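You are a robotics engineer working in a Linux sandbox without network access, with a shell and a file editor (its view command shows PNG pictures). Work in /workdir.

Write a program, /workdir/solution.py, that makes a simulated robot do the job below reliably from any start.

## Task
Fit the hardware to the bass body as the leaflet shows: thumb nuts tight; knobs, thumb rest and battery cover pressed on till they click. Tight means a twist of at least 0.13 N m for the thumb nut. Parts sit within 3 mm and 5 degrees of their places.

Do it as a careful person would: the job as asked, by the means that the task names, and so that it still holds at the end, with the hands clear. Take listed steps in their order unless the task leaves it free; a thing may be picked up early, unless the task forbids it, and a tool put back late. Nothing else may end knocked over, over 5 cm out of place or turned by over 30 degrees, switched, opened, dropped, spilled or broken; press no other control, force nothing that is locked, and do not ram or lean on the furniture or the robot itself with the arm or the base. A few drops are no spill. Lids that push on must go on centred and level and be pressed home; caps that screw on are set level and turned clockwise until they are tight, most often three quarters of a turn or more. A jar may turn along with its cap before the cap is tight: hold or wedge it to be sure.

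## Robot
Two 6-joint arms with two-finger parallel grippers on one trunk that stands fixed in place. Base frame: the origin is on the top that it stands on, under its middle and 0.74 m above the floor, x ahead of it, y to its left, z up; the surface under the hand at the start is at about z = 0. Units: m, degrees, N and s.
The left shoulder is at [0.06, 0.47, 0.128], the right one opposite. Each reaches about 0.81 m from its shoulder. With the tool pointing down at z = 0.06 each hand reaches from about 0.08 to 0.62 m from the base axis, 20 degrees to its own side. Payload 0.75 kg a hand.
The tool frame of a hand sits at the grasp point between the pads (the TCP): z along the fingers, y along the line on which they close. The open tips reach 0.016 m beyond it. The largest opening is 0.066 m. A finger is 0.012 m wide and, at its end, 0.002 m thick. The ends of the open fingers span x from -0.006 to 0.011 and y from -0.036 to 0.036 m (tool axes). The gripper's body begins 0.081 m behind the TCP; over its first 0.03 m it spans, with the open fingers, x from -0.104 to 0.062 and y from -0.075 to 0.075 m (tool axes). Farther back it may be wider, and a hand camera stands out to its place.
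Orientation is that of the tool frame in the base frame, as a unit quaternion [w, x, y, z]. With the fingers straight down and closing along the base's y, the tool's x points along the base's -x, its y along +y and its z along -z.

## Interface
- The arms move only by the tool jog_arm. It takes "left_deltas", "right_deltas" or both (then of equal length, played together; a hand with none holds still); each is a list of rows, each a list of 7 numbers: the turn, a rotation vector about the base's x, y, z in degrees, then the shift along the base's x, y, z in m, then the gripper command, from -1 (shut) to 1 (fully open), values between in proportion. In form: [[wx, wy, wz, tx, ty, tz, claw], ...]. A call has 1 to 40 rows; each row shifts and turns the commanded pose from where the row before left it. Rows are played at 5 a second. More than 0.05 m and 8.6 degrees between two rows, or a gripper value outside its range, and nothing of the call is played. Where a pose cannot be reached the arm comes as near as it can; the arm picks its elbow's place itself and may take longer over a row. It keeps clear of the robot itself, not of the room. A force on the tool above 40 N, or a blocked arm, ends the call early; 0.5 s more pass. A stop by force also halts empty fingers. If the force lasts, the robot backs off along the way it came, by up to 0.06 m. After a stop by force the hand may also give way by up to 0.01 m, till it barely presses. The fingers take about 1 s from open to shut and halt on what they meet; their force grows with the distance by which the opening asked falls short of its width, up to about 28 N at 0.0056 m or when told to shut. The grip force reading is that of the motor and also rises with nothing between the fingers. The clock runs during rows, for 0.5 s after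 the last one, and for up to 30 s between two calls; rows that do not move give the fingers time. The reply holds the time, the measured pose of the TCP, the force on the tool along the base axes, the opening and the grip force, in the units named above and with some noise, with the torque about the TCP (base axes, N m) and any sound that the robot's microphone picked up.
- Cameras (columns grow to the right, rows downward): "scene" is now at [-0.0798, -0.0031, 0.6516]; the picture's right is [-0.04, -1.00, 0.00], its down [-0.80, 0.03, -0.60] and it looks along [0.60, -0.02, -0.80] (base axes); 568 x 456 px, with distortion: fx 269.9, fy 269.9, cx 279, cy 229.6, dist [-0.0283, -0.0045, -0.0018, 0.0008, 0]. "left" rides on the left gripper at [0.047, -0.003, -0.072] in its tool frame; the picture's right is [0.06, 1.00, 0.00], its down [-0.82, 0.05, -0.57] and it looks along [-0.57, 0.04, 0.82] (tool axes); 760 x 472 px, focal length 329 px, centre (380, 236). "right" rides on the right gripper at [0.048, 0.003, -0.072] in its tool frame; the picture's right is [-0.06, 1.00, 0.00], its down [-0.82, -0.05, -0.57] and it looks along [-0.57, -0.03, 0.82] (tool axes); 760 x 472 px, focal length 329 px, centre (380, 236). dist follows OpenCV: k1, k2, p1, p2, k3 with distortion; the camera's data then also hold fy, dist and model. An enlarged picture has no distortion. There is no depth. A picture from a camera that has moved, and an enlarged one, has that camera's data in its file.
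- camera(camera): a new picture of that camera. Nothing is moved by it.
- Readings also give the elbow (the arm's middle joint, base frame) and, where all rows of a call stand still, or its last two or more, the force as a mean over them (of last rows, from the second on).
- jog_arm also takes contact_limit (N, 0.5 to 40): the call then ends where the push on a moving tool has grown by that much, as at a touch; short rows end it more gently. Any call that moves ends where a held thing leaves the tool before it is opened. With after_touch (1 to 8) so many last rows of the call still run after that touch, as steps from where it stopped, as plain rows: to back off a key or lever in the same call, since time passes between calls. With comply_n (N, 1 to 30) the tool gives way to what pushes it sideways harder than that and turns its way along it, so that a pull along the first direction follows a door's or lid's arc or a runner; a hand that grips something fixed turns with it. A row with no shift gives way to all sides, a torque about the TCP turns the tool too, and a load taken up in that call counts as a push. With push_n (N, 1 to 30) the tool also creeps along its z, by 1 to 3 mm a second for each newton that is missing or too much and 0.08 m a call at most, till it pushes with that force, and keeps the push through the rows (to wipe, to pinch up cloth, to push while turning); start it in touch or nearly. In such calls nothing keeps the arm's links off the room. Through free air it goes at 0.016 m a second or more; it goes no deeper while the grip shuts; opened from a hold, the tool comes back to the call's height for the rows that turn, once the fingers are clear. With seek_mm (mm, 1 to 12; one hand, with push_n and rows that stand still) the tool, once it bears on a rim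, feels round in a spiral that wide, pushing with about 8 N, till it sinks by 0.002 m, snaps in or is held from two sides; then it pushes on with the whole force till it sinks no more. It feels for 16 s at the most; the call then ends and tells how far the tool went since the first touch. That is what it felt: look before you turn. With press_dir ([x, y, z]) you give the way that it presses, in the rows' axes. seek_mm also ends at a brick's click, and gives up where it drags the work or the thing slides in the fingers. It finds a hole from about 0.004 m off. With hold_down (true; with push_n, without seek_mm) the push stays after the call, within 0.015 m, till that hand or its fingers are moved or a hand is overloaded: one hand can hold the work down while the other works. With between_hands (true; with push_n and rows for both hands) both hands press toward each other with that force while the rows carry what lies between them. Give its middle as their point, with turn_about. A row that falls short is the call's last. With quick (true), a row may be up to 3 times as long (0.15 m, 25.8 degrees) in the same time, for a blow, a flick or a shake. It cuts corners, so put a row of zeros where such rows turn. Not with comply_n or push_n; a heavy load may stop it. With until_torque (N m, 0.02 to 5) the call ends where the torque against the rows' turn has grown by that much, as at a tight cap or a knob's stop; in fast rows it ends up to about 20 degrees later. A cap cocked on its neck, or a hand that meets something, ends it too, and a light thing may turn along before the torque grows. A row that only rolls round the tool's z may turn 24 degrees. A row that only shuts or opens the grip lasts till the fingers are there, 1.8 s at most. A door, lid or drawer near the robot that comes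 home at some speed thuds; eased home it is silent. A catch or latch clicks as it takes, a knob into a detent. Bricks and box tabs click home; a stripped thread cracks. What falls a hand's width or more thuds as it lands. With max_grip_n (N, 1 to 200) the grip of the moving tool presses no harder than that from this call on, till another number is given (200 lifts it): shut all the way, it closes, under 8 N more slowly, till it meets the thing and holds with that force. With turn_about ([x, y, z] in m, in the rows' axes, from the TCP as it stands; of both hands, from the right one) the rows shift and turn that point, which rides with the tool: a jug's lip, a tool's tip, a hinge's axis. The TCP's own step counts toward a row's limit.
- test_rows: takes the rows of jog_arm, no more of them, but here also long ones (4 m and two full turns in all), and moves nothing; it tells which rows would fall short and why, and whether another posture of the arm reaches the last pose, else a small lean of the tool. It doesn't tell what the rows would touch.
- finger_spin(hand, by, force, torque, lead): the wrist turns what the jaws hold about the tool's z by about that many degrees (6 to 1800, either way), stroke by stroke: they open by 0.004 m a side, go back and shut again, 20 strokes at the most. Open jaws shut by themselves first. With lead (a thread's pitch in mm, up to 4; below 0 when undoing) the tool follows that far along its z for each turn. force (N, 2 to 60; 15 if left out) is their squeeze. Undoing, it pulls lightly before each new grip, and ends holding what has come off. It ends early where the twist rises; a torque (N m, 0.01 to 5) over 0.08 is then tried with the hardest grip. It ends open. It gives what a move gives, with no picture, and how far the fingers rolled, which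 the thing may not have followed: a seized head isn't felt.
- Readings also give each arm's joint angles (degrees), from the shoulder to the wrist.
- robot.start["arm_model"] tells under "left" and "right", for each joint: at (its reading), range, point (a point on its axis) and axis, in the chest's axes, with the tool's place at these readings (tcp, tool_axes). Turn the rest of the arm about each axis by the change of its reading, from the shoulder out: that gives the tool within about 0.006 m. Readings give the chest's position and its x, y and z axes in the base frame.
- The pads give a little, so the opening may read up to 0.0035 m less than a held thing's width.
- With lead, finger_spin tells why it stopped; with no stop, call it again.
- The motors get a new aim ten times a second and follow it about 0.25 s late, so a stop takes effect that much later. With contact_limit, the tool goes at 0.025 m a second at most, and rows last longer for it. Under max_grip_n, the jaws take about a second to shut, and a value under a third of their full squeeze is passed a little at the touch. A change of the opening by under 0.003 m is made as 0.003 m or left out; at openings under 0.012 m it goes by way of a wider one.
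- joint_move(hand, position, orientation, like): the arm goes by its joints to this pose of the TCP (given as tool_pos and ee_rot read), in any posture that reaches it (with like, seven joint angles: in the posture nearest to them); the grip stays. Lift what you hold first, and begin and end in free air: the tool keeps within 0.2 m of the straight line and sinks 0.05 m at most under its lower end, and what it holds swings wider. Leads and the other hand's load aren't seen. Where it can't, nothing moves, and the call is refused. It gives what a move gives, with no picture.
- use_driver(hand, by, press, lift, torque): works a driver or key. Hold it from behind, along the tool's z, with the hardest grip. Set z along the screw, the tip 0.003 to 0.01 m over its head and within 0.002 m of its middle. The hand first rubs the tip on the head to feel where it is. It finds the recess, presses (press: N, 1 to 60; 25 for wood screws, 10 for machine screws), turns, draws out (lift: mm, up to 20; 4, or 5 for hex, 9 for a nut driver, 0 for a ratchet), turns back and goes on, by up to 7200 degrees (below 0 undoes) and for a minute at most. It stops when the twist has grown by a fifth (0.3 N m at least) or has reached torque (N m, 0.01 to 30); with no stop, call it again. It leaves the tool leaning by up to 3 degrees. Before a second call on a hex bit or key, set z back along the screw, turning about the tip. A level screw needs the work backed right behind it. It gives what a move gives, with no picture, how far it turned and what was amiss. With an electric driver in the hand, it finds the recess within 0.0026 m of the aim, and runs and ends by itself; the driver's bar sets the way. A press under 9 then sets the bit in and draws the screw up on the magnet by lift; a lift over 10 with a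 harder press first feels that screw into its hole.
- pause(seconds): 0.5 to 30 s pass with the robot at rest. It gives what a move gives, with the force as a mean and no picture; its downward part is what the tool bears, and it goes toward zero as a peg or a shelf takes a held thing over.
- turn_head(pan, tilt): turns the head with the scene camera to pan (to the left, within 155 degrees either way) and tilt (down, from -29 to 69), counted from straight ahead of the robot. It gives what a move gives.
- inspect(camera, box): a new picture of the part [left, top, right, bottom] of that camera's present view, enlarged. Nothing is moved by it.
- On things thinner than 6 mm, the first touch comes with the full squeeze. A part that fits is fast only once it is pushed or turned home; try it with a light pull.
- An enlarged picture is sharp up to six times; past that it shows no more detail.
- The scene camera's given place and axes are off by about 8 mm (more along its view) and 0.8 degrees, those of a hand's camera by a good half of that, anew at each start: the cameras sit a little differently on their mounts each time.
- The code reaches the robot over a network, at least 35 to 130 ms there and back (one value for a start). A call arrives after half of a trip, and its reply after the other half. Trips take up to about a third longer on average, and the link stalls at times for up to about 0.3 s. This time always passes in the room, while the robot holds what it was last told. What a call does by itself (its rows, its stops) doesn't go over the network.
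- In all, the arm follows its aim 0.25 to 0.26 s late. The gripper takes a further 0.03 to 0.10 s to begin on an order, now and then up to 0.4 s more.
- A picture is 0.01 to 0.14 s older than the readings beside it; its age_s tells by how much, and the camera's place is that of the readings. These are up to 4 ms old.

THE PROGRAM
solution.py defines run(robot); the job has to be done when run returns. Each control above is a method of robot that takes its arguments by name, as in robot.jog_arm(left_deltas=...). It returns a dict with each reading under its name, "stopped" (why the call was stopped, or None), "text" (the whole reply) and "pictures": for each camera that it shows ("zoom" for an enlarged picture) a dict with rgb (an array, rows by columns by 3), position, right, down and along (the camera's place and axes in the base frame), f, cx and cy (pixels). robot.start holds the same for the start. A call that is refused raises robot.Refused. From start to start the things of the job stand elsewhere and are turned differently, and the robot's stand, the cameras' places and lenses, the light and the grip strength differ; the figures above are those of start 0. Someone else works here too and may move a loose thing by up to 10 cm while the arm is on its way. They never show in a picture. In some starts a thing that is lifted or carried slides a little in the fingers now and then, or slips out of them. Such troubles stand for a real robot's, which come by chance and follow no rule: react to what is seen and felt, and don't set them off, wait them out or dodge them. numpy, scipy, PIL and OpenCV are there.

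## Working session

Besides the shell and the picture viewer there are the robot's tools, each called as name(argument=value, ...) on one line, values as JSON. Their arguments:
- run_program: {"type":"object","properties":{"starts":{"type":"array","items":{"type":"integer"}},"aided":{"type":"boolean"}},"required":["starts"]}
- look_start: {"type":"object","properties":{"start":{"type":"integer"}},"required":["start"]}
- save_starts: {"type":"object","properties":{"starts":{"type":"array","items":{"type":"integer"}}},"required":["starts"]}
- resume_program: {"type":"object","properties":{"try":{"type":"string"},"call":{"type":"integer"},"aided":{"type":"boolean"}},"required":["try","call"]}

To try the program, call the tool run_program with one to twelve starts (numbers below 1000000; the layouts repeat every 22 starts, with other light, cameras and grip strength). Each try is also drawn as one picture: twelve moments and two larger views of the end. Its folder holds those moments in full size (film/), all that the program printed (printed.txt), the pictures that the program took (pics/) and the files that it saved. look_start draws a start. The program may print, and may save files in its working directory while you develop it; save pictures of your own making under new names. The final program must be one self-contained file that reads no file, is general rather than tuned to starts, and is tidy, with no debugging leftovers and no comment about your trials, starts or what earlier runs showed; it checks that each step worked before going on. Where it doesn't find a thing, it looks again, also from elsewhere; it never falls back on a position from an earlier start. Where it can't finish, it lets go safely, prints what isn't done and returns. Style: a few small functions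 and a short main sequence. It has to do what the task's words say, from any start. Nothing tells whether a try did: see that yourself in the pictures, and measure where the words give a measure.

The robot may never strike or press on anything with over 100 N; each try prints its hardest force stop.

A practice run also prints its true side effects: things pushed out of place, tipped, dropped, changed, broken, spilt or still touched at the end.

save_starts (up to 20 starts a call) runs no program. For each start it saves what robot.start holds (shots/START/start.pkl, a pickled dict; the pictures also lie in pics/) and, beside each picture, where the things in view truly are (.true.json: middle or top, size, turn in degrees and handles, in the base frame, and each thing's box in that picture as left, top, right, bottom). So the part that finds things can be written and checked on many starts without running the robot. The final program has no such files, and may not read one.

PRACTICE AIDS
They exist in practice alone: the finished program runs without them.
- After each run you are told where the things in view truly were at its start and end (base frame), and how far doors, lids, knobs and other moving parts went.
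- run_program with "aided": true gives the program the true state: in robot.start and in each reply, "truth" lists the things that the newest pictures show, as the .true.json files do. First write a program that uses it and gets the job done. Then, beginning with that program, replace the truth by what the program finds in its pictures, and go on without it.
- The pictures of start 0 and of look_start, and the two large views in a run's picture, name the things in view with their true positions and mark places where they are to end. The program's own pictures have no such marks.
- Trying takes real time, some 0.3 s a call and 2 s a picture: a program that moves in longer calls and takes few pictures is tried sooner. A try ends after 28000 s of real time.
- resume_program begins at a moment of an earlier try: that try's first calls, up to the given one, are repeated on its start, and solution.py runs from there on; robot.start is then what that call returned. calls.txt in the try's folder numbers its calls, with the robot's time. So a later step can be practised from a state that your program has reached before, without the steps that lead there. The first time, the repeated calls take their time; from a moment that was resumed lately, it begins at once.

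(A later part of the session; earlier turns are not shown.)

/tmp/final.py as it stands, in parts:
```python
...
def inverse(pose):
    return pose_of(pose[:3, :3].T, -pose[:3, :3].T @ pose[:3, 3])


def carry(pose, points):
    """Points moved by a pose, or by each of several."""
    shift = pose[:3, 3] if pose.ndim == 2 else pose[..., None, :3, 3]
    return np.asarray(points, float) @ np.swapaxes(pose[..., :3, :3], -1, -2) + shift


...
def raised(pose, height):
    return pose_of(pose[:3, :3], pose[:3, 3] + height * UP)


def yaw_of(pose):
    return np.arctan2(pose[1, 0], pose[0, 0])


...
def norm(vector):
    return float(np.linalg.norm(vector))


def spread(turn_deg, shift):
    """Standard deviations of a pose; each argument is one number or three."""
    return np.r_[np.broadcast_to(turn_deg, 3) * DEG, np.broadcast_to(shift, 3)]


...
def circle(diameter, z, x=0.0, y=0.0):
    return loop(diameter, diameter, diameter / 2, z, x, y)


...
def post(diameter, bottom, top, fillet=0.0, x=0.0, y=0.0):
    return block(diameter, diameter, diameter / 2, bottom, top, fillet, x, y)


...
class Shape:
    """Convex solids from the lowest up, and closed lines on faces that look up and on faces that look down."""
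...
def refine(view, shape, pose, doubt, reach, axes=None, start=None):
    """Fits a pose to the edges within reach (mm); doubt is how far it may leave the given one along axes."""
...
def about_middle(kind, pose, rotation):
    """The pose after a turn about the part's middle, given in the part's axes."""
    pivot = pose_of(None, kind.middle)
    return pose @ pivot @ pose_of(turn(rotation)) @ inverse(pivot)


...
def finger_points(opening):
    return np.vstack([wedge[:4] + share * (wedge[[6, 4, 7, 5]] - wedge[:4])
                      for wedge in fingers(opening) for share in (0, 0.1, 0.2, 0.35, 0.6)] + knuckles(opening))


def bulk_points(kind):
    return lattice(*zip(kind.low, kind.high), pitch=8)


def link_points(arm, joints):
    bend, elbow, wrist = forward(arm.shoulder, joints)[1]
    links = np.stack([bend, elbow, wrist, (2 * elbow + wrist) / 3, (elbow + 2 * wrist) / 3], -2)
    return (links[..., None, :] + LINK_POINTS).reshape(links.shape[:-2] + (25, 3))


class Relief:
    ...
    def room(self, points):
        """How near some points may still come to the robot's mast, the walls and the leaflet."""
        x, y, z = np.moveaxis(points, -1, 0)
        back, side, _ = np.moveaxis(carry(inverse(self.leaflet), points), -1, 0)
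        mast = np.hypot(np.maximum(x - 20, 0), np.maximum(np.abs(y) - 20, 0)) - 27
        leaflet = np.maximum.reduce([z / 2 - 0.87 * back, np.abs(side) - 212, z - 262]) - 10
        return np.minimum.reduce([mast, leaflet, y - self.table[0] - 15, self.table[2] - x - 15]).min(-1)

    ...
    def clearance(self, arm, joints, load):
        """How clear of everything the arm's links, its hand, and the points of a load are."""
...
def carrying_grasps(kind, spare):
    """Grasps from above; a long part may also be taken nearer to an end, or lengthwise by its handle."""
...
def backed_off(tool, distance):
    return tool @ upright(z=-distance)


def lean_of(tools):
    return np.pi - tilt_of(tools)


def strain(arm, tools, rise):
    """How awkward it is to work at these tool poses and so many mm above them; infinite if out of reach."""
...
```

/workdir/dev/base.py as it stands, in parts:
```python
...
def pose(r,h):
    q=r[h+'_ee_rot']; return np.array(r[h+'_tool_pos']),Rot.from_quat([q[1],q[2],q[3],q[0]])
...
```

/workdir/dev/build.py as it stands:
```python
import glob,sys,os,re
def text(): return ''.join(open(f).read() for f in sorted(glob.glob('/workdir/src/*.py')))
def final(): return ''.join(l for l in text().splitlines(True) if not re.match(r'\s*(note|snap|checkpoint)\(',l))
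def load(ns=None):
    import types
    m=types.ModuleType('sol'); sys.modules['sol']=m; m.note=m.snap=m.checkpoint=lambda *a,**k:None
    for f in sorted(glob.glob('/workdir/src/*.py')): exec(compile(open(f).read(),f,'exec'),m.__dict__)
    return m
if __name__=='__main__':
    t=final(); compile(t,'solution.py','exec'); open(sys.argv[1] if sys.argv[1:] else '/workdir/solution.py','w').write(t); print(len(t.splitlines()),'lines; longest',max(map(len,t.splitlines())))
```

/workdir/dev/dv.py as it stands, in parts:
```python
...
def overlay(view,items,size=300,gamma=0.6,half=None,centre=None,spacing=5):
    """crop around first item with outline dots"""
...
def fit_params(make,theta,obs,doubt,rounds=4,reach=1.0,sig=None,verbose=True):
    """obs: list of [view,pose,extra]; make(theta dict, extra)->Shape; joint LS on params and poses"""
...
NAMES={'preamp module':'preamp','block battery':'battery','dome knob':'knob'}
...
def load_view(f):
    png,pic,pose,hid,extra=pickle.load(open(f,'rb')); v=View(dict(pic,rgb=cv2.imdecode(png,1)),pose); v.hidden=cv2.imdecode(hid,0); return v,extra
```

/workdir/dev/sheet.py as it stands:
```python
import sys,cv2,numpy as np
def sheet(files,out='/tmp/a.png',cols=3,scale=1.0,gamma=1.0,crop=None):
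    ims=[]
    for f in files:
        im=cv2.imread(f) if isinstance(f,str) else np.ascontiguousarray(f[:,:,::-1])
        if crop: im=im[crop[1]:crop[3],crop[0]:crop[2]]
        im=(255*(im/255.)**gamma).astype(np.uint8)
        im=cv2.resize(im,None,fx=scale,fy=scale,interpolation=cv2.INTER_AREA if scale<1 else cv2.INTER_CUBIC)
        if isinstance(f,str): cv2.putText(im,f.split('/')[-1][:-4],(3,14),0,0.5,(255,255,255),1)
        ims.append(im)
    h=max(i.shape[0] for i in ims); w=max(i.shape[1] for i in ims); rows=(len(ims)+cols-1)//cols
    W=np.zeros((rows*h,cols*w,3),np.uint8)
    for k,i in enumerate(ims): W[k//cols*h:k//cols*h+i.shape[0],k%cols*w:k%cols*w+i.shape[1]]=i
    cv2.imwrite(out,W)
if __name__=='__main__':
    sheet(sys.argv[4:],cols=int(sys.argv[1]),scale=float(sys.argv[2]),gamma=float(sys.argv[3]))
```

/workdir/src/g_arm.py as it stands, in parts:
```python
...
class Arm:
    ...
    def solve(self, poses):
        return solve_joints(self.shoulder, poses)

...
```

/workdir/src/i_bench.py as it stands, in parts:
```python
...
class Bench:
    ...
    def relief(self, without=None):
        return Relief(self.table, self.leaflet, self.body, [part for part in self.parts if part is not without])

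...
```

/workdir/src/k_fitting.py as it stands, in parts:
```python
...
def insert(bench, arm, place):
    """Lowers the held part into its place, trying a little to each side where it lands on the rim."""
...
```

```bash
cd /workdir; cat src/i_bench.py; sed -n '/CK 3/,$p' runs/028_start34/log.txt | head -12 | cut -c1-200; head -30 runs/028_start34/log.txt | cut -c1-150 | grep -iE 'found|pickup|body|table' | head -12
```

```text
# ---------------------------------------------------------------- the bench

HEAD_AIMS = [(0, 58), (3, 55), (-3, 61)]  # pan and tilt in degrees
WHOLE_TABLE = (20, 80, 548, 355)  # in the scene camera's picture
SEARCH_ORDER = ["pickup", "control plate", "bridge plate", "preamp", "battery", "battery cover", "thumb rest", "knob",
                "thumb nut", "saddle"]


class Bench:
    """What is known of the table: the room, the body and every part."""

    def __init__(self, robot):
        self.robot = robot
        self.arms = [Arm(robot, hand) for hand in SHOULDERS]
        self.parts, self.working, self.last_seen, self.body_in_doubt = [], None, None, False
        self.table = self.leaflet = self.body = self.grain = self.scene_pose = self.bare = None

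    def relief(self, without=None):
        return Relief(self.table, self.leaflet, self.body, [part for part in self.parts if part is not without])

    def travel(self, arm, goal):
        """Moves a hand and its load through free air, as near to the goal as is safe; the other hand parks first."""
        if self.working not in (None, arm):
            self.park()
        self.working = arm
        relief, load = self.relief(arm.held), finger_points(arm.claw if arm.held is None else arm.opening)
        if arm.held is not None:
            load = np.vstack([load, carry(arm.grip, bulk_points(arm.held.kind))])
        goal = within_reach(arm, raised(goal, np.clip(8 - relief.above(carry(goal, load)), 0, 25)))
        path = plan_route(relief, arm, goal, load)
        if path is None:
            arm.mishaps.append(goal)
            raise Trouble("no clear way for the arm")
        arm.follow(path)

    def park(self):
        if self.working is not None:
            self.travel(self.working, parking_pose(self.working))
        self.working = None

    def scene(self, box, zoom):
        """The scene camera's view of a box of its picture, joined from enlarged tiles."""
        shape = self.robot.start["pictures"]["scene"]["rgb"].shape
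        size = np.array(shape[1::-1]) / zoom
        counts = np.maximum(np.ceil((np.subtract(box[2:], box[:2]) - 0.1 * size) / (0.9 * size)), 1).astype(int)
        middles = [(box[i] + box[i + 2]) / 2 + (np.arange(counts[i]) - (counts[i] - 1) / 2) * 0.9 * size[i]
                   for i in (0, 1)]
        tiles = [enlarge(self.robot, "scene", (x, y), shape, zoom) for y in middles[1] for x in middles[0]]
        return join_tiles(tiles, picture_pose(tiles[0]) if self.scene_pose is None else self.scene_pose)

    def scene_of(self, points, zoom):
        plain = View(self.robot.start["pictures"]["scene"], self.scene_pose)
        pixels = plain.project(points)
        return self.scene(np.r_[pixels.min(0), pixels.max(0)], zoom)

    def hide_surroundings(self, view):
        """Leaves only the table, and what lies on it, unhidden."""
        right, left, far = self.table
        view.hidden |= ~silhouette(view, loop(far + 20, left - right - 16, 0, 0, far / 2 - 18, (left + right) / 2))
        view.hide([LEAFLET], self.leaflet, 3)
        view.hide(ROBOT_FEET, np.eye(4), 5)

    def hide_fixtures(self, view):
        """Leaves only the table and the loose parts unhidden."""
        self.hide_surroundings(view)
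        walls = [np.array([(*corner, z) for corner in side for z in (0, -BODY_TOP)])
                 for side in zip(BODY_RIM, np.roll(BODY_RIM, 1, 0))]
        view.hide(walls, self.body, 3)
        top = view.project(carry(self.body, np.insert(BODY_RIM, 2, 0, axis=1)))
        cv2.fillPoly(view.hidden, [top.astype(np.int32)], 1)

    def move_body(self, pose):
        """Notes the body's new pose; what lies on it has gone along."""
        body = upright(*pose[:2, 3], BODY_TOP, yaw_of(pose))
        for part in self.parts:
            if part.place is not None:
                part.pose = body @ part.place
        self.body = body

    def hide_parts(self, view, body, but=None):
        """Marks the known parts as hidden; with but, only those that may stand in front of that one."""
        poses = {part: part.pose if part.place is None else body @ part.place for part in self.parts}
        poses.update({arm.held: arm.tool @ arm.grip for arm in self.arms if arm.held})
        tops = {part: carry(pose, part.kind.points)[:, 2].max() for part, pose in poses.items()}
        for part, pose in poses.items():
            if part is not but and tops[part] > tops.get(but, 0) - 2:
                view.hide(part.kind.shape.solids, pose, 1.5)

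    def sight_body(self, arm):
        """The body's pose as this arm has it just here, or None if too little of it is seen; and the picture."""
        for second_look in (False, True):
            view, body = arm.look(), self.body
            self.hide_parts(view, body)
            view.hide(STUDS, body, 2)
            if second_look:
                body = self.grain.search(view, body)
                view = arm.view(view.picture)
                self.hide_parts(view, body)
                view.hide(STUDS, body, 2)
            assumed = view.pose
            patches = self.grain.place_camera(view, body, spread((0.25, 0.25, 1.5), 3))
            body = assumed @ inverse(view.pose) @ body
            note("  body", patches, gap(body, self.body))
            if patches >= 15 and (second_look or abs(body[2, 3] - BODY_TOP) < 4):
                self.move_body(body)
                return body, view.picture
            arm.call("pause", seconds=0.5)
        snap("nobody", view, [(BODY, self.body)])
        return None, view.picture

    def locate_body(self, arm):
        body, picture = self.sight_body(arm)
        if body is None:
            self.body_in_doubt = True
            raise Trouble("the body is not where it was")
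        return body, picture

    def lose(self, part, point):
        self.parts.remove(part)
        self.last_seen = point


def parking_pose(arm):
    return upright(300, arm.shoulder[1], 280) @ FINGERS_DOWN


def survey(bench):
    """Finds the body, the leaflet and the table's edges; returns the view of the whole table."""
    for arm in bench.arms:
        arm.jump(parking_pose(arm))
    for pan, tilt in HEAD_AIMS:
        bench.robot.turn_head(pan=pan, tilt=tilt)
        bench.scene_pose = None
        view = bench.scene(WHOLE_TABLE, 3)
        bench.scene_pose, bench.body = levelled(view.pose, find_body(view).pose)
        close = bench.scene_of(carry(bench.body, np.insert(BODY_RIM * 0.9, 2, 0, axis=1)), 5)
        body = refine(close, BODY, bench.body, spread(1, 10), 1.5)
        if body.support > 0.6:
            break
    else:
        raise Trouble("the body was not found")
    bench.grain = Grain(close, body.pose)
    bench.scene_pose, bench.body = levelled(close.pose, body.pose)
    view.pose = bench.scene_pose
    bench.leaflet = find_leaflet(view).pose
    view.hide([LEAFLET], bench.leaflet, 3)
    bench.table = find_table(view)
    return view


def list_parts(bench, view):
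    """Lists the parts that the scene camera's view shows on the table."""
    view.pose = bench.scene_pose
    bench.hide_fixtures(view)
    maps = colour_maps(view)
    for kind in sorted(KINDS, key=lambda kind: SEARCH_ORDER.index(kind.name)):
        for _, pose in find_kind(view, kind, len(kind.places), maps):
            bench.parts.append(Part(kind, upright(*pose[:2, 3], 0, yaw_of(pose))))
            taken = silhouette(view, carry(pose, kind.points), 2)
            view.hidden[taken] = 1
            for colour in maps.values():
                colour[taken] = 0
            note("found", kind.name, _, pose[:2, 3])
    view.hidden[:] = 0
    for part in bench.parts:
        view.hide([part.kind.points], part.pose, 7)
    bench.bare = filled(view.smooth, view.hidden)


# ---------------------------------------------------------------- calibration

def fit_fingers(arm, view):
    """Where the finger wedges are seen, in the tool frame that the camera's given place implies."""
    view.pose, shape = arm.mount, Shape(fingers(arm.opening))
    view.hidden[:] = 1
    view.hidden[:400, 120:-120] = 0
    starts = [pose for z in range(-15, 16, 3) for pose in search(view, shape, [upright(z=z)], 13, 1, 2)]
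    return max((refine(view, shape, np.eye(4), spread(0.45, 5), 1.5, start=pose) for pose in starts),
               key=lambda fit: fit.strength)


def viewpoints(bench, arm, count):
    """Tool poses in varied postures from which the hand's camera looks at the body from well above it."""
    bearing = np.arctan2(*(bench.body[:2, 3] - arm.shoulder[:2])[::-1])
    tools = []
    for x, y, roll, out, side, distance in product((-20, 50, 120), (-50, 0, 50), (-75, -35, 0, 35, 75), (-12, 0, 22),
                                                   (-18, 0, 18), (200, 250)):
        tool = (upright(yaw=bearing) @ twist(np.r_[side * DEG, -out * DEG, 0, 0, 0, 0]) @ upright(yaw=roll * DEG)
                @ FINGERS_DOWN)
        tool[:3, 3] = carry(bench.body, (x, y, 0)) - carry(tool @ arm.eye, (0, -0.2 * distance, distance))
        tools.append(tool)
    tools = np.array(tools)
    joints = arm.solve(tools)
    usable = ((arm.room_to_move(joints) > 6 * DEG) & ((tools @ arm.eye)[:, 2, 2] < -0.62) & (tools[:, 2, 3] > 125)
              & (bench.relief().clearance(arm, joints, finger_points(FULL_OPENING)) > 50))
    tools, joints = tools[usable], joints[usable] * [2, 1.5, 1.5, 1, 1, 0.7]
    chosen = [np.linalg.norm(joints - joints.mean(0), axis=1).argmin()]
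    while len(chosen) < count:
        chosen.append(np.linalg.norm(joints[:, None] - joints[chosen], axis=2).min(1).argmax())
    return tools[chosen[:1] + sorted(chosen[1:], key=lambda index: joints[index, 5])]


def adjust(bench, sightings, body, eyes):
    """Fits each arm's joint offsets, shoulder and camera, and the body's place, to the sightings of the body."""
    doubts = np.r_[np.full(6, 2.5 * DEG), 0.7, 0.7, 2, spread(0.4, (0.4, 0.4, 0.8))]

    def misses(values):
        bench.body = moved(body, np.r_[0, 0, values[:3] * [1 * DEG, 12, 12], 0])
        for arm, own in zip(bench.arms, values[3:].reshape(2, -1) * doubts):
            arm.offsets, arm.shoulder = own[:6], arm.nominal_shoulder + own[6:9]
            arm.eye = twist(own[9:]) @ eyes.get(arm, arm.mount)
        return np.concatenate([values] + [
            gap(bench.body @ camera, forward(arm.shoulder, read + arm.offsets)[0] @ arm.eye) / spread(0.12, 0.6)
            for arm, read, camera in sightings])

    misses(optimize.least_squares(misses, np.zeros(3 + 2 * len(doubts)), loss="soft_l1", f_scale=2).x)


def calibrate(bench):
    """Learns where each hand and its camera truly are for given readings."""
    body, sightings, eyes = bench.body, [], {}
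    for arm in bench.arms:
        best = Fit(np.eye(4))
        for tool in viewpoints(bench, arm, 8):
            with suppress(Trouble):
                bench.travel(arm, tool)
            view = arm.look()
            if best.support < 0.85:
                seen = fit_fingers(arm, View(view.picture, arm.mount))
                best = max(best, seen, key=lambda fit: fit.strength)
                eyes[arm] = arm.eye = inverse(best.pose) @ arm.mount
                view = arm.view(view.picture)
            view.hide(STUDS, bench.body, 5)
            patches = bench.grain.place_camera(view, bench.body, spread(5, 25), True)
            if patches >= 30:
                sightings.append((arm, arm.read, inverse(bench.body) @ view.pose))
                adjust(bench, sightings, body, eyes)
            note("cal", arm.hand, patches, best.support)
        if sum(sighting[0] is arm for sighting in sightings) < 4:
            raise Trouble(f"the {arm.hand} hand's camera did not see the body")
    bench.park()
    shift = bench.body @ inverse(body)
    bench.scene_pose, bench.leaflet = shift @ bench.scene_pose, shift @ bench.leaflet
184 382s CK 3
184 382s TROUBLE pickup no hand can take the pickup
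194 409s   examine pickup 0.89 0.84 1.00 (655.2 267.7 0.8 175.9°) 0.05 0.74
194 409s TROUBLE pickup no hand can take the pickup
203 437s   examine pickup 0.00 0.00 0.00 (641.5 267.7 0.2 0.0°) 0.00 0.23
212 449s   again [0. 0. 0.] [0. 0. 0.]
216 463s   examine pickup 0.00 0.00 0.00 (641.6 267.7 -0.0 0.0°) 0.00 -0.03
218 470s   examine pickup 0.97 0.96 0.96 (654.6 267.8 0.9 175.8°) 0.79 0.66
218 470s TROUBLE pickup no hand can take the pickup
227 499s   examine pickup 0.82 0.80 0.96 (655.7 268.1 0.6 -3.8°) 0.70 0.17
227 499s TROUBLE pickup no hand can take the pickup
236 528s   examine pickup 0.87 0.80 0.96 (656.0 267.6 0.5 175.5°) 0.95 -0.10
45 97s found pickup 0.92 [655.38 267.88]
45 97s found pickup 0.92 [241.49 345.11]
45 97s found control plate 0.76 [ 643.27 -435.6 ]
45 97s found bridge plate 0.78 [ 358.18 -312.53]
45 97s found preamp 0.96 [522.18 279.89]
45 97s found battery 0.79 [442.75 442.82]
45 97s found battery cover 0.75 [291.21 202.22]
45 97s found thumb rest 0.88 [342.98 318.9 ]
45 97s found knob 0.91 [448.21 216.55]
45 97s found knob 0.89 [542.07 339.41]
45 97s found knob 0.89 [391.54 263.83]
45 97s found thumb nut 0.87 [ 232.58 -225.6 ]
```

```bash
cd /workdir; cat > /tmp/t34.py <<'E'
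import sys; sys.path.insert(0,'/workdir/dev')
from dv import *
b,_=pickle.load(open('/workdir/runs/028_start34/ck_3.pkl','rb')); K={k.name:k for k in KINDS}
for p in b.parts: p.kind=K[p.kind.name]
part=[p for p in b.parts if p.kind.name=='pickup' and p.place is None][0]
print(b.table,b.leaflet[:3,3],yaw_of(b.leaflet)/DEG,part.pose[:3,3],yaw_of(part.pose)/DEG)
rel=b.relief(part); arm=b.arms[0]
print(np.round(carry(inverse(b.leaflet),carry(part.pose,bulk_points(part.kind))).min(0)))
for g in carrying_grasps(part.kind,7):
  for t in part.pose@part.kind.turns:
    tool=t@g.tool; c,j=strain(arm,tool[None],12); j=j[0]
    if np.isfinite(c[0]): print(np.round(carry(inverse(t),carry(tool,TIPS))),round(lean_of(tool)/DEG),np.round(j/DEG),'clr',round(float(rel.clearance(arm,j,finger_points(g.opening))),1),'room hand',round(rel.room(carry(tool,HAND_POINTS))),'links',round(rel.room(link_points(arm,arm.solve(backed_off(tool,45))))))
E
python3 /tmp/t34.py | head -50; ls runs/028_start34/pics | head -5; ls runs/028_start34/film
```

```text
(np.int64(-638), np.int64(564), np.int64(750)) [ 546.65 -103.81   -0.19] 1.5198681069767594 [655.38 267.88   0.  ] 175.83395295032616
[ 95. 317.   0.]
000_left.json
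000_left.png
000_right.json
000_right.png
000_scene.json
00_0s.png
01_60s.png
02_170s.png
03_272s.png
04_419s.png
05_857s.png
06_1063s.png
07_1459s.png
08_1813s.png
09_2253s.png
10_3088s.png
11_3303s.png
```

```bash
cd /workdir; sed -n '/CK 8/,/^73[0-9]/p' runs/028_start41/log.txt | grep -vE ' after | down ' | cut -c1-150 | awk 'NR<48 || NR>215' | head -130
```

```text
444 923s CK 8
444 923s LEG thumb nut right 20.20 0.00 fit (236.4 -254.6 0.0 -0.0°) (429.6 -125.7 45.0 -2.5°) 0.00
446 926s   sight thumb nut 0.86 0.36 1.00 [ 0.01  0.22 -0.18] [-0.6   0.64  0.38]
450 937s   settle 3 [0.08 0.18 0.23] [ 0.11 -0.13  0.13]
452 940s   grip 19.70 20.20 32.40 [ 0.05 -0.25 -0.28] [-0.87 -0.56  0.96]
455 946s   body 50 [ 0.01 -0.08 -0.11] [ 0.35  0.12 -0.31]
456 946s   held 0.93 0.93 0.78 [-0.01  0.15  0.02] [ 0.45  0.23 -0.1 ] [-0.01  0.21  0.08] [ 0.49  0.23 -0.13]
458 952s   settle 1 [-0.08  0.13  0.03] [-1.08 -0.14 -0.69]
459 952s   body 22 [-0.18  0.17  0.02] [-0.28  0.24 -0.2 ]
461 957s   settle 1 [ 0.02 -0.13 -0.01] [0.15 0.1  0.84]
461 957s   aimed (0, 0) [ 0.02 -0.13 -0.01] [0.15 0.1  0.84]
462 959s   pushed [-0.04  0.04  0.04] [-0.2  -0.16  6.1 ] [0.8, 0.4, 13.3]
463 959s   body 39 [-0.29  0.15  0.06] [-0.17 -0.38 -0.63]
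464 959s   held 0.93 0.93 0.77 [-0.12 -0.12 -0.17] [-0.02  0.01 -0.05] [-0.13 -0.23 -0.36] [-0.07  0.01 -0.  ]
464 959s   IN 6.40 [ 0.19 -0.06  0.15] [-0.08  0.03  6.38]
465 962s   stroke 5.88 19.50 [-0.16, 0.21, -0.01] 160.11 False (428.6 -127.1 68.3 62.8°)
468 966s   body 117 [-0.14  0.12  0.01] [ 0.15 -0.22 -0.49]
469 966s   fitted thumb nut 0.87 0.90 [ 0.23 -0.02 -0.05] [ 0.09 -0.04  5.93]
469 966s   TRUTH [ 425. -127.   59.] 62.00 0 [51. 67.]
471 970s   body 67 [0.04 0.36 0.02] [-0.01 -0.02  0.96]
472 974s   settle 0 [ 0.22  0.03 -0.3 ] [ 0.7  -0.35  2.37]
474 976s   grip 19.20 [ 0.1  -0.14  0.41] [-0.67  0.57  0.68]
474 976s   roll -160.00 160.00
476 979s   stroke 5.67 19.50 [-0.04, 0.32, 0.01] 159.53 False (429.1 -126.5 70.7 63.2°)
477 979s   body 65 [0.36 0.17 0.05] [ 0.05 -0.08  0.04]
478 984s   regrip [0. 0. 0.] [-0.83 -0.55  2.13]
480 989s   stroke 4.78 19.40 [-0.05, 0.28, 0.0] 158.82 False (428.0 -127.8 65.8 63.3°)
481 989s   body 76 [-0.03  0.21 -0.52] [-1.33 -1.06  0.13]
484 993s   body 98 [ 0.08 -0.01 -0.21] [ 0.28  0.72 -0.53]
485 993s   fitted thumb nut 0.89 0.89 [-0.03 -0.23  0.06] [0.21 0.01 4.77]
485 993s   TRUTH [ 424. -129.   58.] 28.00 0 [50. 66.]
487 997s   body 57 [ 0.05 -0.1   0.1 ] [-0.06 -0.32 -1.22]
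489 1002s   settle 1 [ 0.03  0.25 -0.11] [ 0.37 -0.5  -1.09]
491 1005s   grip 19.00 [-0.3  -0.07  0.06] [ 0.34 -0.44  1.96]
491 1005s   roll -160.00 160.00
493 1007s   stroke 4.57 19.20 [-0.11, 0.27, -0.01] 160.01 False (427.9 -127.8 67.5 62.8°)
494 1007s   body 61 [-0.02  0.24 -0.02] [-0.17 -0.01  0.2 ]
497 1012s   body 85 [-0.03  0.59 -0.15] [0.13 0.3  1.15]
498 1012s   fitted thumb nut 0.86 0.88 [-0.09 -0.91 -0.  ] [0.16 0.08 4.85]
498 1012s   TRUTH [ 424. -129.   57.] -48.00 0 [49. 65.]
500 1015s   body 76 [0.12 0.1  0.16] [ 0.03 -0.33 -0.32]
505 1028s   settle 4 [-0.01 -0.04 -0.04] [ 0.14 -1.69  1.46]
507 1031s   grip 19.10 [-0.14  0.15  0.14] [-0.45  1.26  1.44]
507 1031s   roll -160.00 160.00
509 1034s   stroke 4.37 19.40 [-0.01, 0.38, 0.01] 160.12 False (426.1 -130.5 68.1 62.6°)
510 1034s   body 59 [ 0.09  0.05 -0.25] [-0.47 -0.06 -0.25]
511 1039s   regrip [0. 0. 0.] [-0.33  0.6   1.84]
```

```bash
cd /workdir; sed -n '/^511 /,/^74[0-9]/p' runs/028_start41/log.txt | grep -E 'stroke|after|regrip|TRUTH|tighten|TROUB|fitted| >|roll|IN|OUT|pushed' | grep -v 'roll -160' | cut -c1-130 | tail -92; python3 - <<'E'
import cv2,glob
fs=sorted(glob.glob('/workdir/runs/028_start41/film/*.png')); print(fs[-1]); im=cv2.imread(fs[-1]); print(im.shape)
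E
```

```text
511 1039s   regrip [0. 0. 0.] [-0.33  0.6   1.84]
513 1044s   stroke 3.49 19.40 [-0.13, 0.32, 0.03] 158.63 False (425.3 -131.7 66.6 63.5°)
514 1044s   after [ 0.03 -0.16  2.71]
518 1048s   fitted thumb nut 0.87 0.94 [ 0.42 -0.11 -0.01] [ 0.04 -0.    3.35]
518 1048s   TRUTH [ 421. -133.   56.] -80.00 0 [48. 64.]
529 1070s   stroke 3.27 19.40 [-0.04, 0.3, 0.01] 159.92 False (424.9 -132.2 67.5 62.8°)
530 1070s   after [0.57 0.2  1.46]
534 1074s   fitted thumb nut 0.88 0.93 [ 0.36  0.22 -0.1 ] [0.08 0.04 3.23]
534 1074s   TRUTH [ 421. -133.   56.] -157.00 0 [48. 64.]
545 1096s   stroke 3.05 19.40 [-0.08, 0.26, 0.02] 160.09 False (425.6 -131.0 67.4 62.7°)
546 1096s   after [-0.04 -0.66  1.65]
550 1099s   fitted thumb nut 0.89 0.92 [ 0.56 -0.06 -0.02] [0.15 0.12 3.17]
550 1099s   TRUTH [ 421. -133.   56.] 131.00 0 [48. 64.]
561 1122s   stroke 2.84 19.50 [-0.16, 0.31, 0.08] 160.20 False (424.0 -134.1 66.5 62.5°)
562 1122s   after [1.57 2.38 2.26]
566 1126s   fitted thumb nut 0.89 1.00 [ 0.41 -0.25 -0.03] [0.28 0.06 2.83]
566 1126s   TRUTH [ 421. -132.   56.] 61.00 0 [48. 64.]
574 1141s   stroke 2.62 19.40 [-0.12, 0.29, 0.04] 160.32 False (425.2 -131.6 67.9 62.5°)
575 1141s   after [ 0.15 -0.01  0.97]
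576 1146s   regrip [0. 0. 0.] [-1.68  1.64  3.88]
578 1151s   stroke 1.73 19.50 [-0.17, 0.26, 0.04] 158.82 False (423.4 -134.4 63.2 63.3°)
579 1151s   after [0.26 0.38 5.79]
583 1154s   fitted thumb nut 0.88 0.95 [ 0.17 -0.08  0.06] [0.13 0.02 1.93]
583 1154s   TRUTH [ 420. -135.   55.] 28.00 0 [47. 63.]
591 1169s   stroke 1.52 19.50 [-0.12, 0.36, 0.01] 159.91 False (422.8 -135.3 67.3 62.7°)
592 1169s   after [0.81 0.99 1.69]
596 1172s   fitted thumb nut 0.89 1.00 [ 0.26 -0.12 -0.01] [0.21 0.12 1.84]
596 1172s   TRUTH [ 419. -135.   54.] -49.00 0 [46. 62.]
603 1184s   stroke 1.30 19.40 [-0.13, 0.26, -0.03] 159.89 False (423.3 -134.6 67.1 62.7°)
604 1184s   after [0.32 0.17 2.02]
608 1188s   fitted thumb nut 0.89 1.00 [ 0.27 -0.24 -0.08] [0.2  0.16 1.71]
608 1188s   TRUTH [ 419. -135.   54.] -118.00 0 [46. 62.]
616 1203s   stroke 1.08 19.40 [-0.03, 0.15, 0.01] 160.02 False (424.2 -131.9 68.4 62.9°)
617 1203s   after [-0.8  -2.25  0.46]
618 1208s   regrip [0. 0. 0.] [-0.69 -0.5   1.61]
620 1219s   stroke 0.20 19.00 [-0.12, 0.35, 0.0] 159.36 False (422.2 -135.8 65.6 62.7°)
621 1219s   after [-0.29 -0.6   3.3 ]
625 1222s   fitted thumb nut 0.88 1.00 [ 0.2  -0.25  0.06] [0.32 0.07 0.56]
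625 1222s   TRUTH [ 418. -137.   53.] -154.00 0 [45. 61.]
634 1240s    > jog_arm stopped in row 8 (right hand): the torque grew by the amount asked 
634 1240s   stroke 0.04 19.00 [0.11, -0.18, -0.12] 140.21 True (422.0 -134.9 66.1 82.3°)
638 1243s   fitted thumb nut 0.88 0.98 [0.32 0.09 0.07] [0.   0.19 0.34]
638 1243s   TRUTH [ 418. -138.   53.] 152.00 0 [45. 61.]
662 1282s   tighten True 15 [0.0, 0.12, 0.16, 0.17, 0.17, 0.13, 0.17, 0.12, 0.06, 0.09, 0.13, 0.15, 0.18, 0.14, 0.25] 19.00
664 1286s TROUBLE thumb nut the thumb nut does not get tight
673 1301s   fitted thumb nut 0.83 1.00 [-0.45 -0.33  0.01] [-0.28 -0.3   2.34]
683 1316s   tighten True 4 [0.0, 0.08, 0.13, 0.24] 19.00
687 1320s   fitted thumb nut 0.86 1.00 [-0.25 -0.29  0.02] [-0.27 -0.21  0.19]
687 1320s   TRUTH [ 417. -138.   53.] 142.00 0 [45. 61.]
712 1375s   pushed [-0.27  0.1  -0.17] [ 0.05  0.07 13.05] [10.5, 9.9, 4.5]
714 1375s   IN 6.33 [-0.16  0.21  0.1 ] [-0.09 -0.15  6.3 ]
715 1377s    > jog_arm stopped in row 3 (right hand): the held thing left the tool 
715 1377s TROUBLE thumb nut stopped in row 3 (right hand): the held thing left the tool; the commanded pose is now the measured on
724 1395s   fitted thumb nut 0.87 1.00 [ 0.17 -0.27 -0.03] [-0.05 -0.12  6.29]
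724 1395s TROUBLE thumb nut no hand gets there
733 1411s   fitted thumb nut 0.88 1.00 [ 0.04 -0.07  0.05] [-0.18 -0.    6.34]
733 1411s TROUBLE thumb nut no hand gets there
/workdir/runs/028_start41/film/11_1797s.png
(400, 640, 3)
```

```bash
cd /workdir; ls shots | tr '\n' ' '; cat > /tmp/lay.py <<'E'
import sys; sys.path.insert(0,'/workdir/dev')
from dv import *
for n in sorted(int(x) for x in os.listdir('/workdir/shots') if x.isdigit()):
    fs=glob.glob(f'/workdir/shots/{n}/pics/*scene*.true.json')+glob.glob(f'/workdir/shots/{n}/*scene*.true.json')
    tr=json.load(open(fs[0])); tr=tr if isinstance(tr,list) else list(tr.values())[0]
    body=[t for t in tr if t['name']=='bass body'][0]
    d=lambda p:min(norm(np.array(p[:2])-s) for s in SHOULDERS.values())
    far=sorted(((round(d(np.array(t['centre'])*1000)),t['name']) for t in tr if t['name']!='bass body' and t['name'] in list(NAMES)+[k.name for k in KINDS]),reverse=True)[:3]
    print(n,np.round(np.array(body['centre'][:2])*1000),body['yaw'],far)
E
python3 /tmp/lay.py; python3 - <<'E'
import sys; sys.path.insert(0,'/workdir/dev')
from dv import *
seen=set()
for f in sorted(glob.glob('/workdir/runs/02[0-9]_*/ck_0.pkl')):
    n=int(f.split('start')[1].split('/')[0])
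    if n in seen: continue
    try: b,_=pickle.load(open(f,'rb'))
    except Exception as e: continue
    seen.add(n); d=lambda p:round(min(norm(p[:2]-s) for s in SHOULDERS.values()))
    print(n,np.round(b.body[:2,3]),round(yaw_of(b.body)/DEG),[d((b.body@p)[:3,3]) for p in KINDS[5].places],b.leaflet[:2,3].round())
E
```

```text
0 1 10 11 12 13 14 15 16 17 18 19 2 3 4 5 6 7 8 9 0 [386.  39.] -90 [510, 386, 427, 508] [ 548. -133.]
29 [344.  51.] -176 [393, 341, 387, 465] [550. -81.]
24 [381.  69.] -89 [506, 408, 448, 528] [563.  11.]
26 [264.   4.] -3 [446, 535, 555, 568] [544. -12.]
28 [280.  34.] -88 [466, 331, 366, 434] [489. -87.]
31 [323.  78.] -89 [474, 388, 424, 493] [502.  15.]
22 [386.  38.] -90 [509, 386, 426, 507] [ 547. -134.]
27 [364.  15.] -87 [476, 356, 398, 484] [550. -65.]
32 [363.  73.] -88 [496, 404, 443, 521] [536.  -5.]
33 [255.  27.] 0 [466, 555, 575, 536] [534. -28.]
35 [347.  74.] -90 [483, 396, 432, 502] [556.  31.]
37 [250. -27.] 80 [552, 456, 433, 353] [523. -58.]
38 [298.  58.] -90 [483, 360, 394, 459] [556. -23.]
39 [324.  22.] -82 [461, 343, 385, 473] [536. -32.]
41 [259. -57.] -1 [398, 500, 515, 601] [529. -10.]
34 [332. -12.] -176 [440, 400, 445, 401] [ 547. -104.]
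36 [322.  23.] -170 [406, 384, 426, 418] [550. -22.]
40 [387.   5.] -89 [479, 361, 403, 491] [556. -45.]Traceback (most recent call last):
  File "/tmp/lay.py", line 6, in <module>
    body=[t for t in tr if t['name']=='bass body'][0]
                     ^^
TypeError: 'float' object is not iterable
```

```bash
cd /workdir; sed -n '/CK 12/,$p' runs/028_start27/log.txt | grep -vE ' body | settle' | cut -c1-150 | awk 'NR<32' ; echo; sed -n '/CK 5/,$p' runs/028_start33/log.txt | grep -vE ' body | settle| down' | cut -c1-150 | head -36
```

```text
653 1310s CK 12
653 1310s LEG saddle right 14.00 24.00 relay (665.2 -335.5 0.0 -131.0°) (212.3 0.0 0.0 105.0°) 4.87
655 1320s   sight saddle 0.84 0.40 1.00 [-0.08 -0.01 -4.41] [1.18 1.14 3.74]
657 1324s   down [-0.09 -0.39  0.07] [ 0.71 -1.86  1.11]
658 1326s   grip 13.20 14.00 25.20 [-0.33  0.07  0.33] [-0.72 -2.31  1.34]
660 1330s    > jog_arm stopped in row 5 (right hand): the held thing left the tool 
660 1330s TROUBLE saddle stopped in row 5 (right hand): the held thing left the tool; the commanded pose is now the measured one
670 1353s   examine saddle 0.00 0.00 0.00 (598.2 -358.7 0.2 0.0°) 0.00 0.16
679 1361s   again [0. 0. 0.] [0. 0. 0.]
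683 1374s   examine saddle 0.00 0.00 0.00 (621.6 -342.4 0.4 0.0°) 0.00 0.43
689 1389s   examine saddle 0.00 0.00 0.00 (621.5 -340.6 -3.1 0.0°) 0.00 -3.09
695 1407s   examine saddle 0.00 0.00 0.00 (622.6 -341.5 -1.7 0.0°) 0.00 -1.67
699 1414s   examine saddle 0.00 0.00 0.00 (621.4 -340.8 -2.2 0.0°) 0.00 -2.18
703 1427s   examine saddle 0.00 0.00 0.00 (621.8 -341.4 1.0 156.5°) 0.00 1.01
707 1434s   examine saddle 0.00 0.00 0.00 (622.1 -342.3 -1.5 148.7°) 0.00 -1.54
715 1453s   examine saddle 0.00 0.00 0.00 (627.2 -350.7 0.1 148.7°) 0.00 0.15
719 1471s   examine saddle 0.00 0.00 0.00 (621.0 -340.7 0.7 133.0°) 0.00 0.70
731 1502s   examine saddle 0.12 0.09 0.06 (548.9 -205.3 0.9 15.8°) 0.00 0.89
735 1512s   examine saddle 0.47 0.32 0.72 (435.3 -241.9 55.2 10.1°) 90.00 40.22
739 1526s   examine saddle 0.44 0.19 1.00 (705.9 -472.5 7.3 89.8°) 90.00 0.30
743 1536s   examine saddle 0.82 0.72 0.33 (393.2 -498.8 11.0 9.7°) 48.22 -16.78
747 1547s   examine saddle 0.47 0.27 0.92 (363.6 -206.6 45.1 -177.8°) 90.00 -1.88
749 1552s   examine saddle 0.76 0.71 0.89 (384.5 -177.0 79.1 93.3°) 158.19 8.84
749 1552s LEG saddle right 30.00 33.75 turn (387.2 -174.6 70.3 93.3°) (357.7 -364.6 12.5 90.0°) 3.46
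751 1559s   sight saddle 0.71 0.28 1.00 [-0.03 -0.21 -0.67] [ 4.45  9.74 -8.47]
751 1559s TROUBLE saddle the saddle lies otherwise than was thought
756 1569s TROUBLE saddle no hand can take the saddle
760 1576s   fitted saddle 0.00 0.00 [0. 0. 0.] [0. 0. 0.]
764 1581s   examine saddle 0.87 0.57 0.68 (388.9 -162.1 36.9 92.1°) 89.98 -22.12
766 1584s   examine saddle 0.56 0.44 0.51 (420.1 -170.1 48.3 0.7°) 90.00 -10.70
775 1592s   again [0. 0. 0.] [0. 0. 0.]

518 1166s CK 5
518 1166s LEG bridge plate right 52.00 16.00 fit (419.4 -187.1 0.0 -80.1°) (431.7 25.7 40.0 -0.1°) 5.85
521 1172s   sight bridge plate 0.81 0.25 0.81 [-0.14 -0.43  0.16] [ 0.87 -0.39 -0.93]
525 1182s   grip 51.70 52.00 33.10 [ 0.17 -0.03 -0.12] [-1.68  0.04 -0.47]
528 1189s TROUBLE bridge plate DROP
528 1189s TROUBLE bridge plate test
545 1210s   again [0. 0. 0.] [0.  1.2 0. ]
549 1220s   examine bridge plate 0.76 0.72 0.81 (452.3 -154.9 -1.1 136.7°) 1.99 -2.89
549 1220s LEG bridge plate right 52.00 16.00 fit (451.4 -155.5 1.8 -43.3°) (431.7 25.7 40.0 -0.1°) 5.88
551 1228s   sight bridge plate 0.74 0.22 0.82 [-1.45 -0.74 -0.23] [ 1.15  0.33 -2.35]
557 1244s   grip 51.70 52.00 33.00 [0.3  0.28 0.05] [ 0.39  0.4  -0.51]
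558 1247s TROUBLE bridge plate no clear way for the arm
570 1275s   examine bridge plate 0.75 0.70 0.88 (456.1 -150.8 -1.6 136.3°) 1.40 -3.09
570 1275s LEG bridge plate right 52.00 32.00 fit (455.6 -151.8 1.5 136.3°) (431.7 25.7 40.0 179.9°) 9.05
572 1288s   sight bridge plate 0.73 0.29 0.88 [-0.06  0.28  0.14] [ 0.35  0.68 -3.24]
579 1304s   grip 52.20 52.00 32.50 [-1.22  0.15  0.56] [ 0.75 -5.8  -2.52]
580 1306s TROUBLE bridge plate no clear way for the arm
592 1339s   examine bridge plate 0.70 0.66 0.91 (463.8 -152.3 -2.7 137.6°) 3.40 -5.25
592 1339s LEG bridge plate right 42.20 0.00 relay (461.9 -152.4 2.6 137.6°) (212.3 -58.5 40.0 75.0°) 10.69
594 1350s   sight bridge plate 0.58 0.21 0.93 [-0.22  0.62 -0.16] [ 0.42  0.29 -2.84]
598 1361s   grip 41.60 42.20 32.80 [-0.25 -0.1   0.3 ] [-0.05 -0.34  0.15]
599 1363s TROUBLE bridge plate no clear way for the arm
611 1395s   examine bridge plate 0.74 0.69 0.86 (464.3 -151.1 -1.5 -42.5°) 1.87 -3.15
611 1395s LEG bridge plate right 42.20 4.00 relay (463.7 -152.0 1.7 -42.5°) (153.8 102.3 40.0 75.0°) 11.10
613 1406s   sight bridge plate 0.68 0.16 0.93 [-0.01  1.56  0.13] [ 0.42  0.41 -2.07]
616 1414s   grip 41.60 42.20 32.50 [-0.24  0.05 -0.15] [-0.37 -0.45  0.36]
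617 1416s TROUBLE bridge plate no clear way for the arm
629 1445s   examine bridge plate 0.74 0.70 0.90 (464.6 -151.3 -1.7 -42.0°) 1.26 -3.13
629 1445s LEG bridge plate right 52.00 16.00 relay (464.1 -152.3 1.5 -42.0°) (212.3 -58.5 40.0 75.0°) 11.76
631 1454s   sight bridge plate 0.73 0.26 1.00 [0.86 0.71 0.24] [ 0.3   1.06 -2.47]
633 1460s TROUBLE bridge plate the hand does not get there
638 1470s LEG bridge plate right 42.20 24.00 relay (464.4 -151.3 -1.0 138.2°) (168.5 116.9 40.0 60.0°) 13.75
640 1478s   sight bridge plate 0.61 0.21 0.88 [-0.7   0.38 -0.13] [-0.46 -0.23  0.92]
644 1486s   grip 41.60 42.20 32.90 [-0.39  0.36  0.04] [-1.13 -0.63 -1.46]
645 1489s TROUBLE bridge plate no clear way for the arm
657 1521s   examine bridge plate 0.74 0.70 0.88 (466.9 -149.3 -1.5 -41.7°) 1.52 -3.13
```

```bash
cd /workdir; cp -r src /tmp/src_028; cat dev/ed.py; cat > /tmp/fitnut.py <<'E'
import sys; sys.path.insert(0,'/workdir/dev')
from dv import *
kind=KINDS[5]; obs=[]
def make(t,e=None):
    return Shape([post(t['dh'],0,t['h1']), np.vstack([circle(t['dh'],t['h1']),circle(t['dc'],t['h2']),post(20.2,t['h2']+1.4,14.6),circle(19,16)])],[circle(6.8,16),circle(19,16)],[circle(6.8,0),circle(t['dh'],0),circle(t['dc'],t['h2'])])
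th=dict(dh=13,h1=3,dc=19,h2=6)
for r,ns in (('37',(568,570,576,584,592,601,606)),('38',(489,492,499,506,511))):
    for n in ns:
        v,ex=load_view(glob.glob(f'/workdir/runs/028_start{r}/view_{n:04d}_*')[0]); p=about_middle(kind,ex[1][0],[np.pi,0,0])
        f=max((refine(v,make(th),raised(p,z),spread(2,3),2) for z in (-3,0,3,6)),key=lambda f:f.support); obs.append([v,f.pose,None])
for i in range(2): th=fit_params(make,th,obs,spread(2,3),4,0.8)
sheet([overlay(o[0],[(make(th),o[1])],size=200) for o in obs],cols=6)
E
python3 /tmp/fitnut.py
```

```text
def sub(f,*pairs):
    s=open('/workdir/src/'+f).read()
    for a,b in zip(pairs[::2],pairs[1::2]):
        assert a in s,(f,a); s=s.replace(a,b)
    open('/workdir/src/'+f,'w').write(s)
def cut(f,a,b,new):
    s=open('/workdir/src/'+f).read(); i=s.index(a); j=s.index(b,i) if b else len(s); open('/workdir/src/'+f,'w').write(s[:i]+new+s[j:])
dh=13.44(0.02) h1=3.87(0.02) dc=19.62(0.03) h2=5.38(0.02) | sup [0.78 0.76 0.85 0.81 0.84 0.84 0.81 0.79 0.81 0.85 0.86 0.86]
dh=13.52(0.02) h1=3.86(0.02) dc=19.25(0.02) h2=4.86(0.01) | sup [0.82 0.78 0.9  0.87 0.91 0.91 0.87 0.85 0.87 0.91 0.91 0.92]
```

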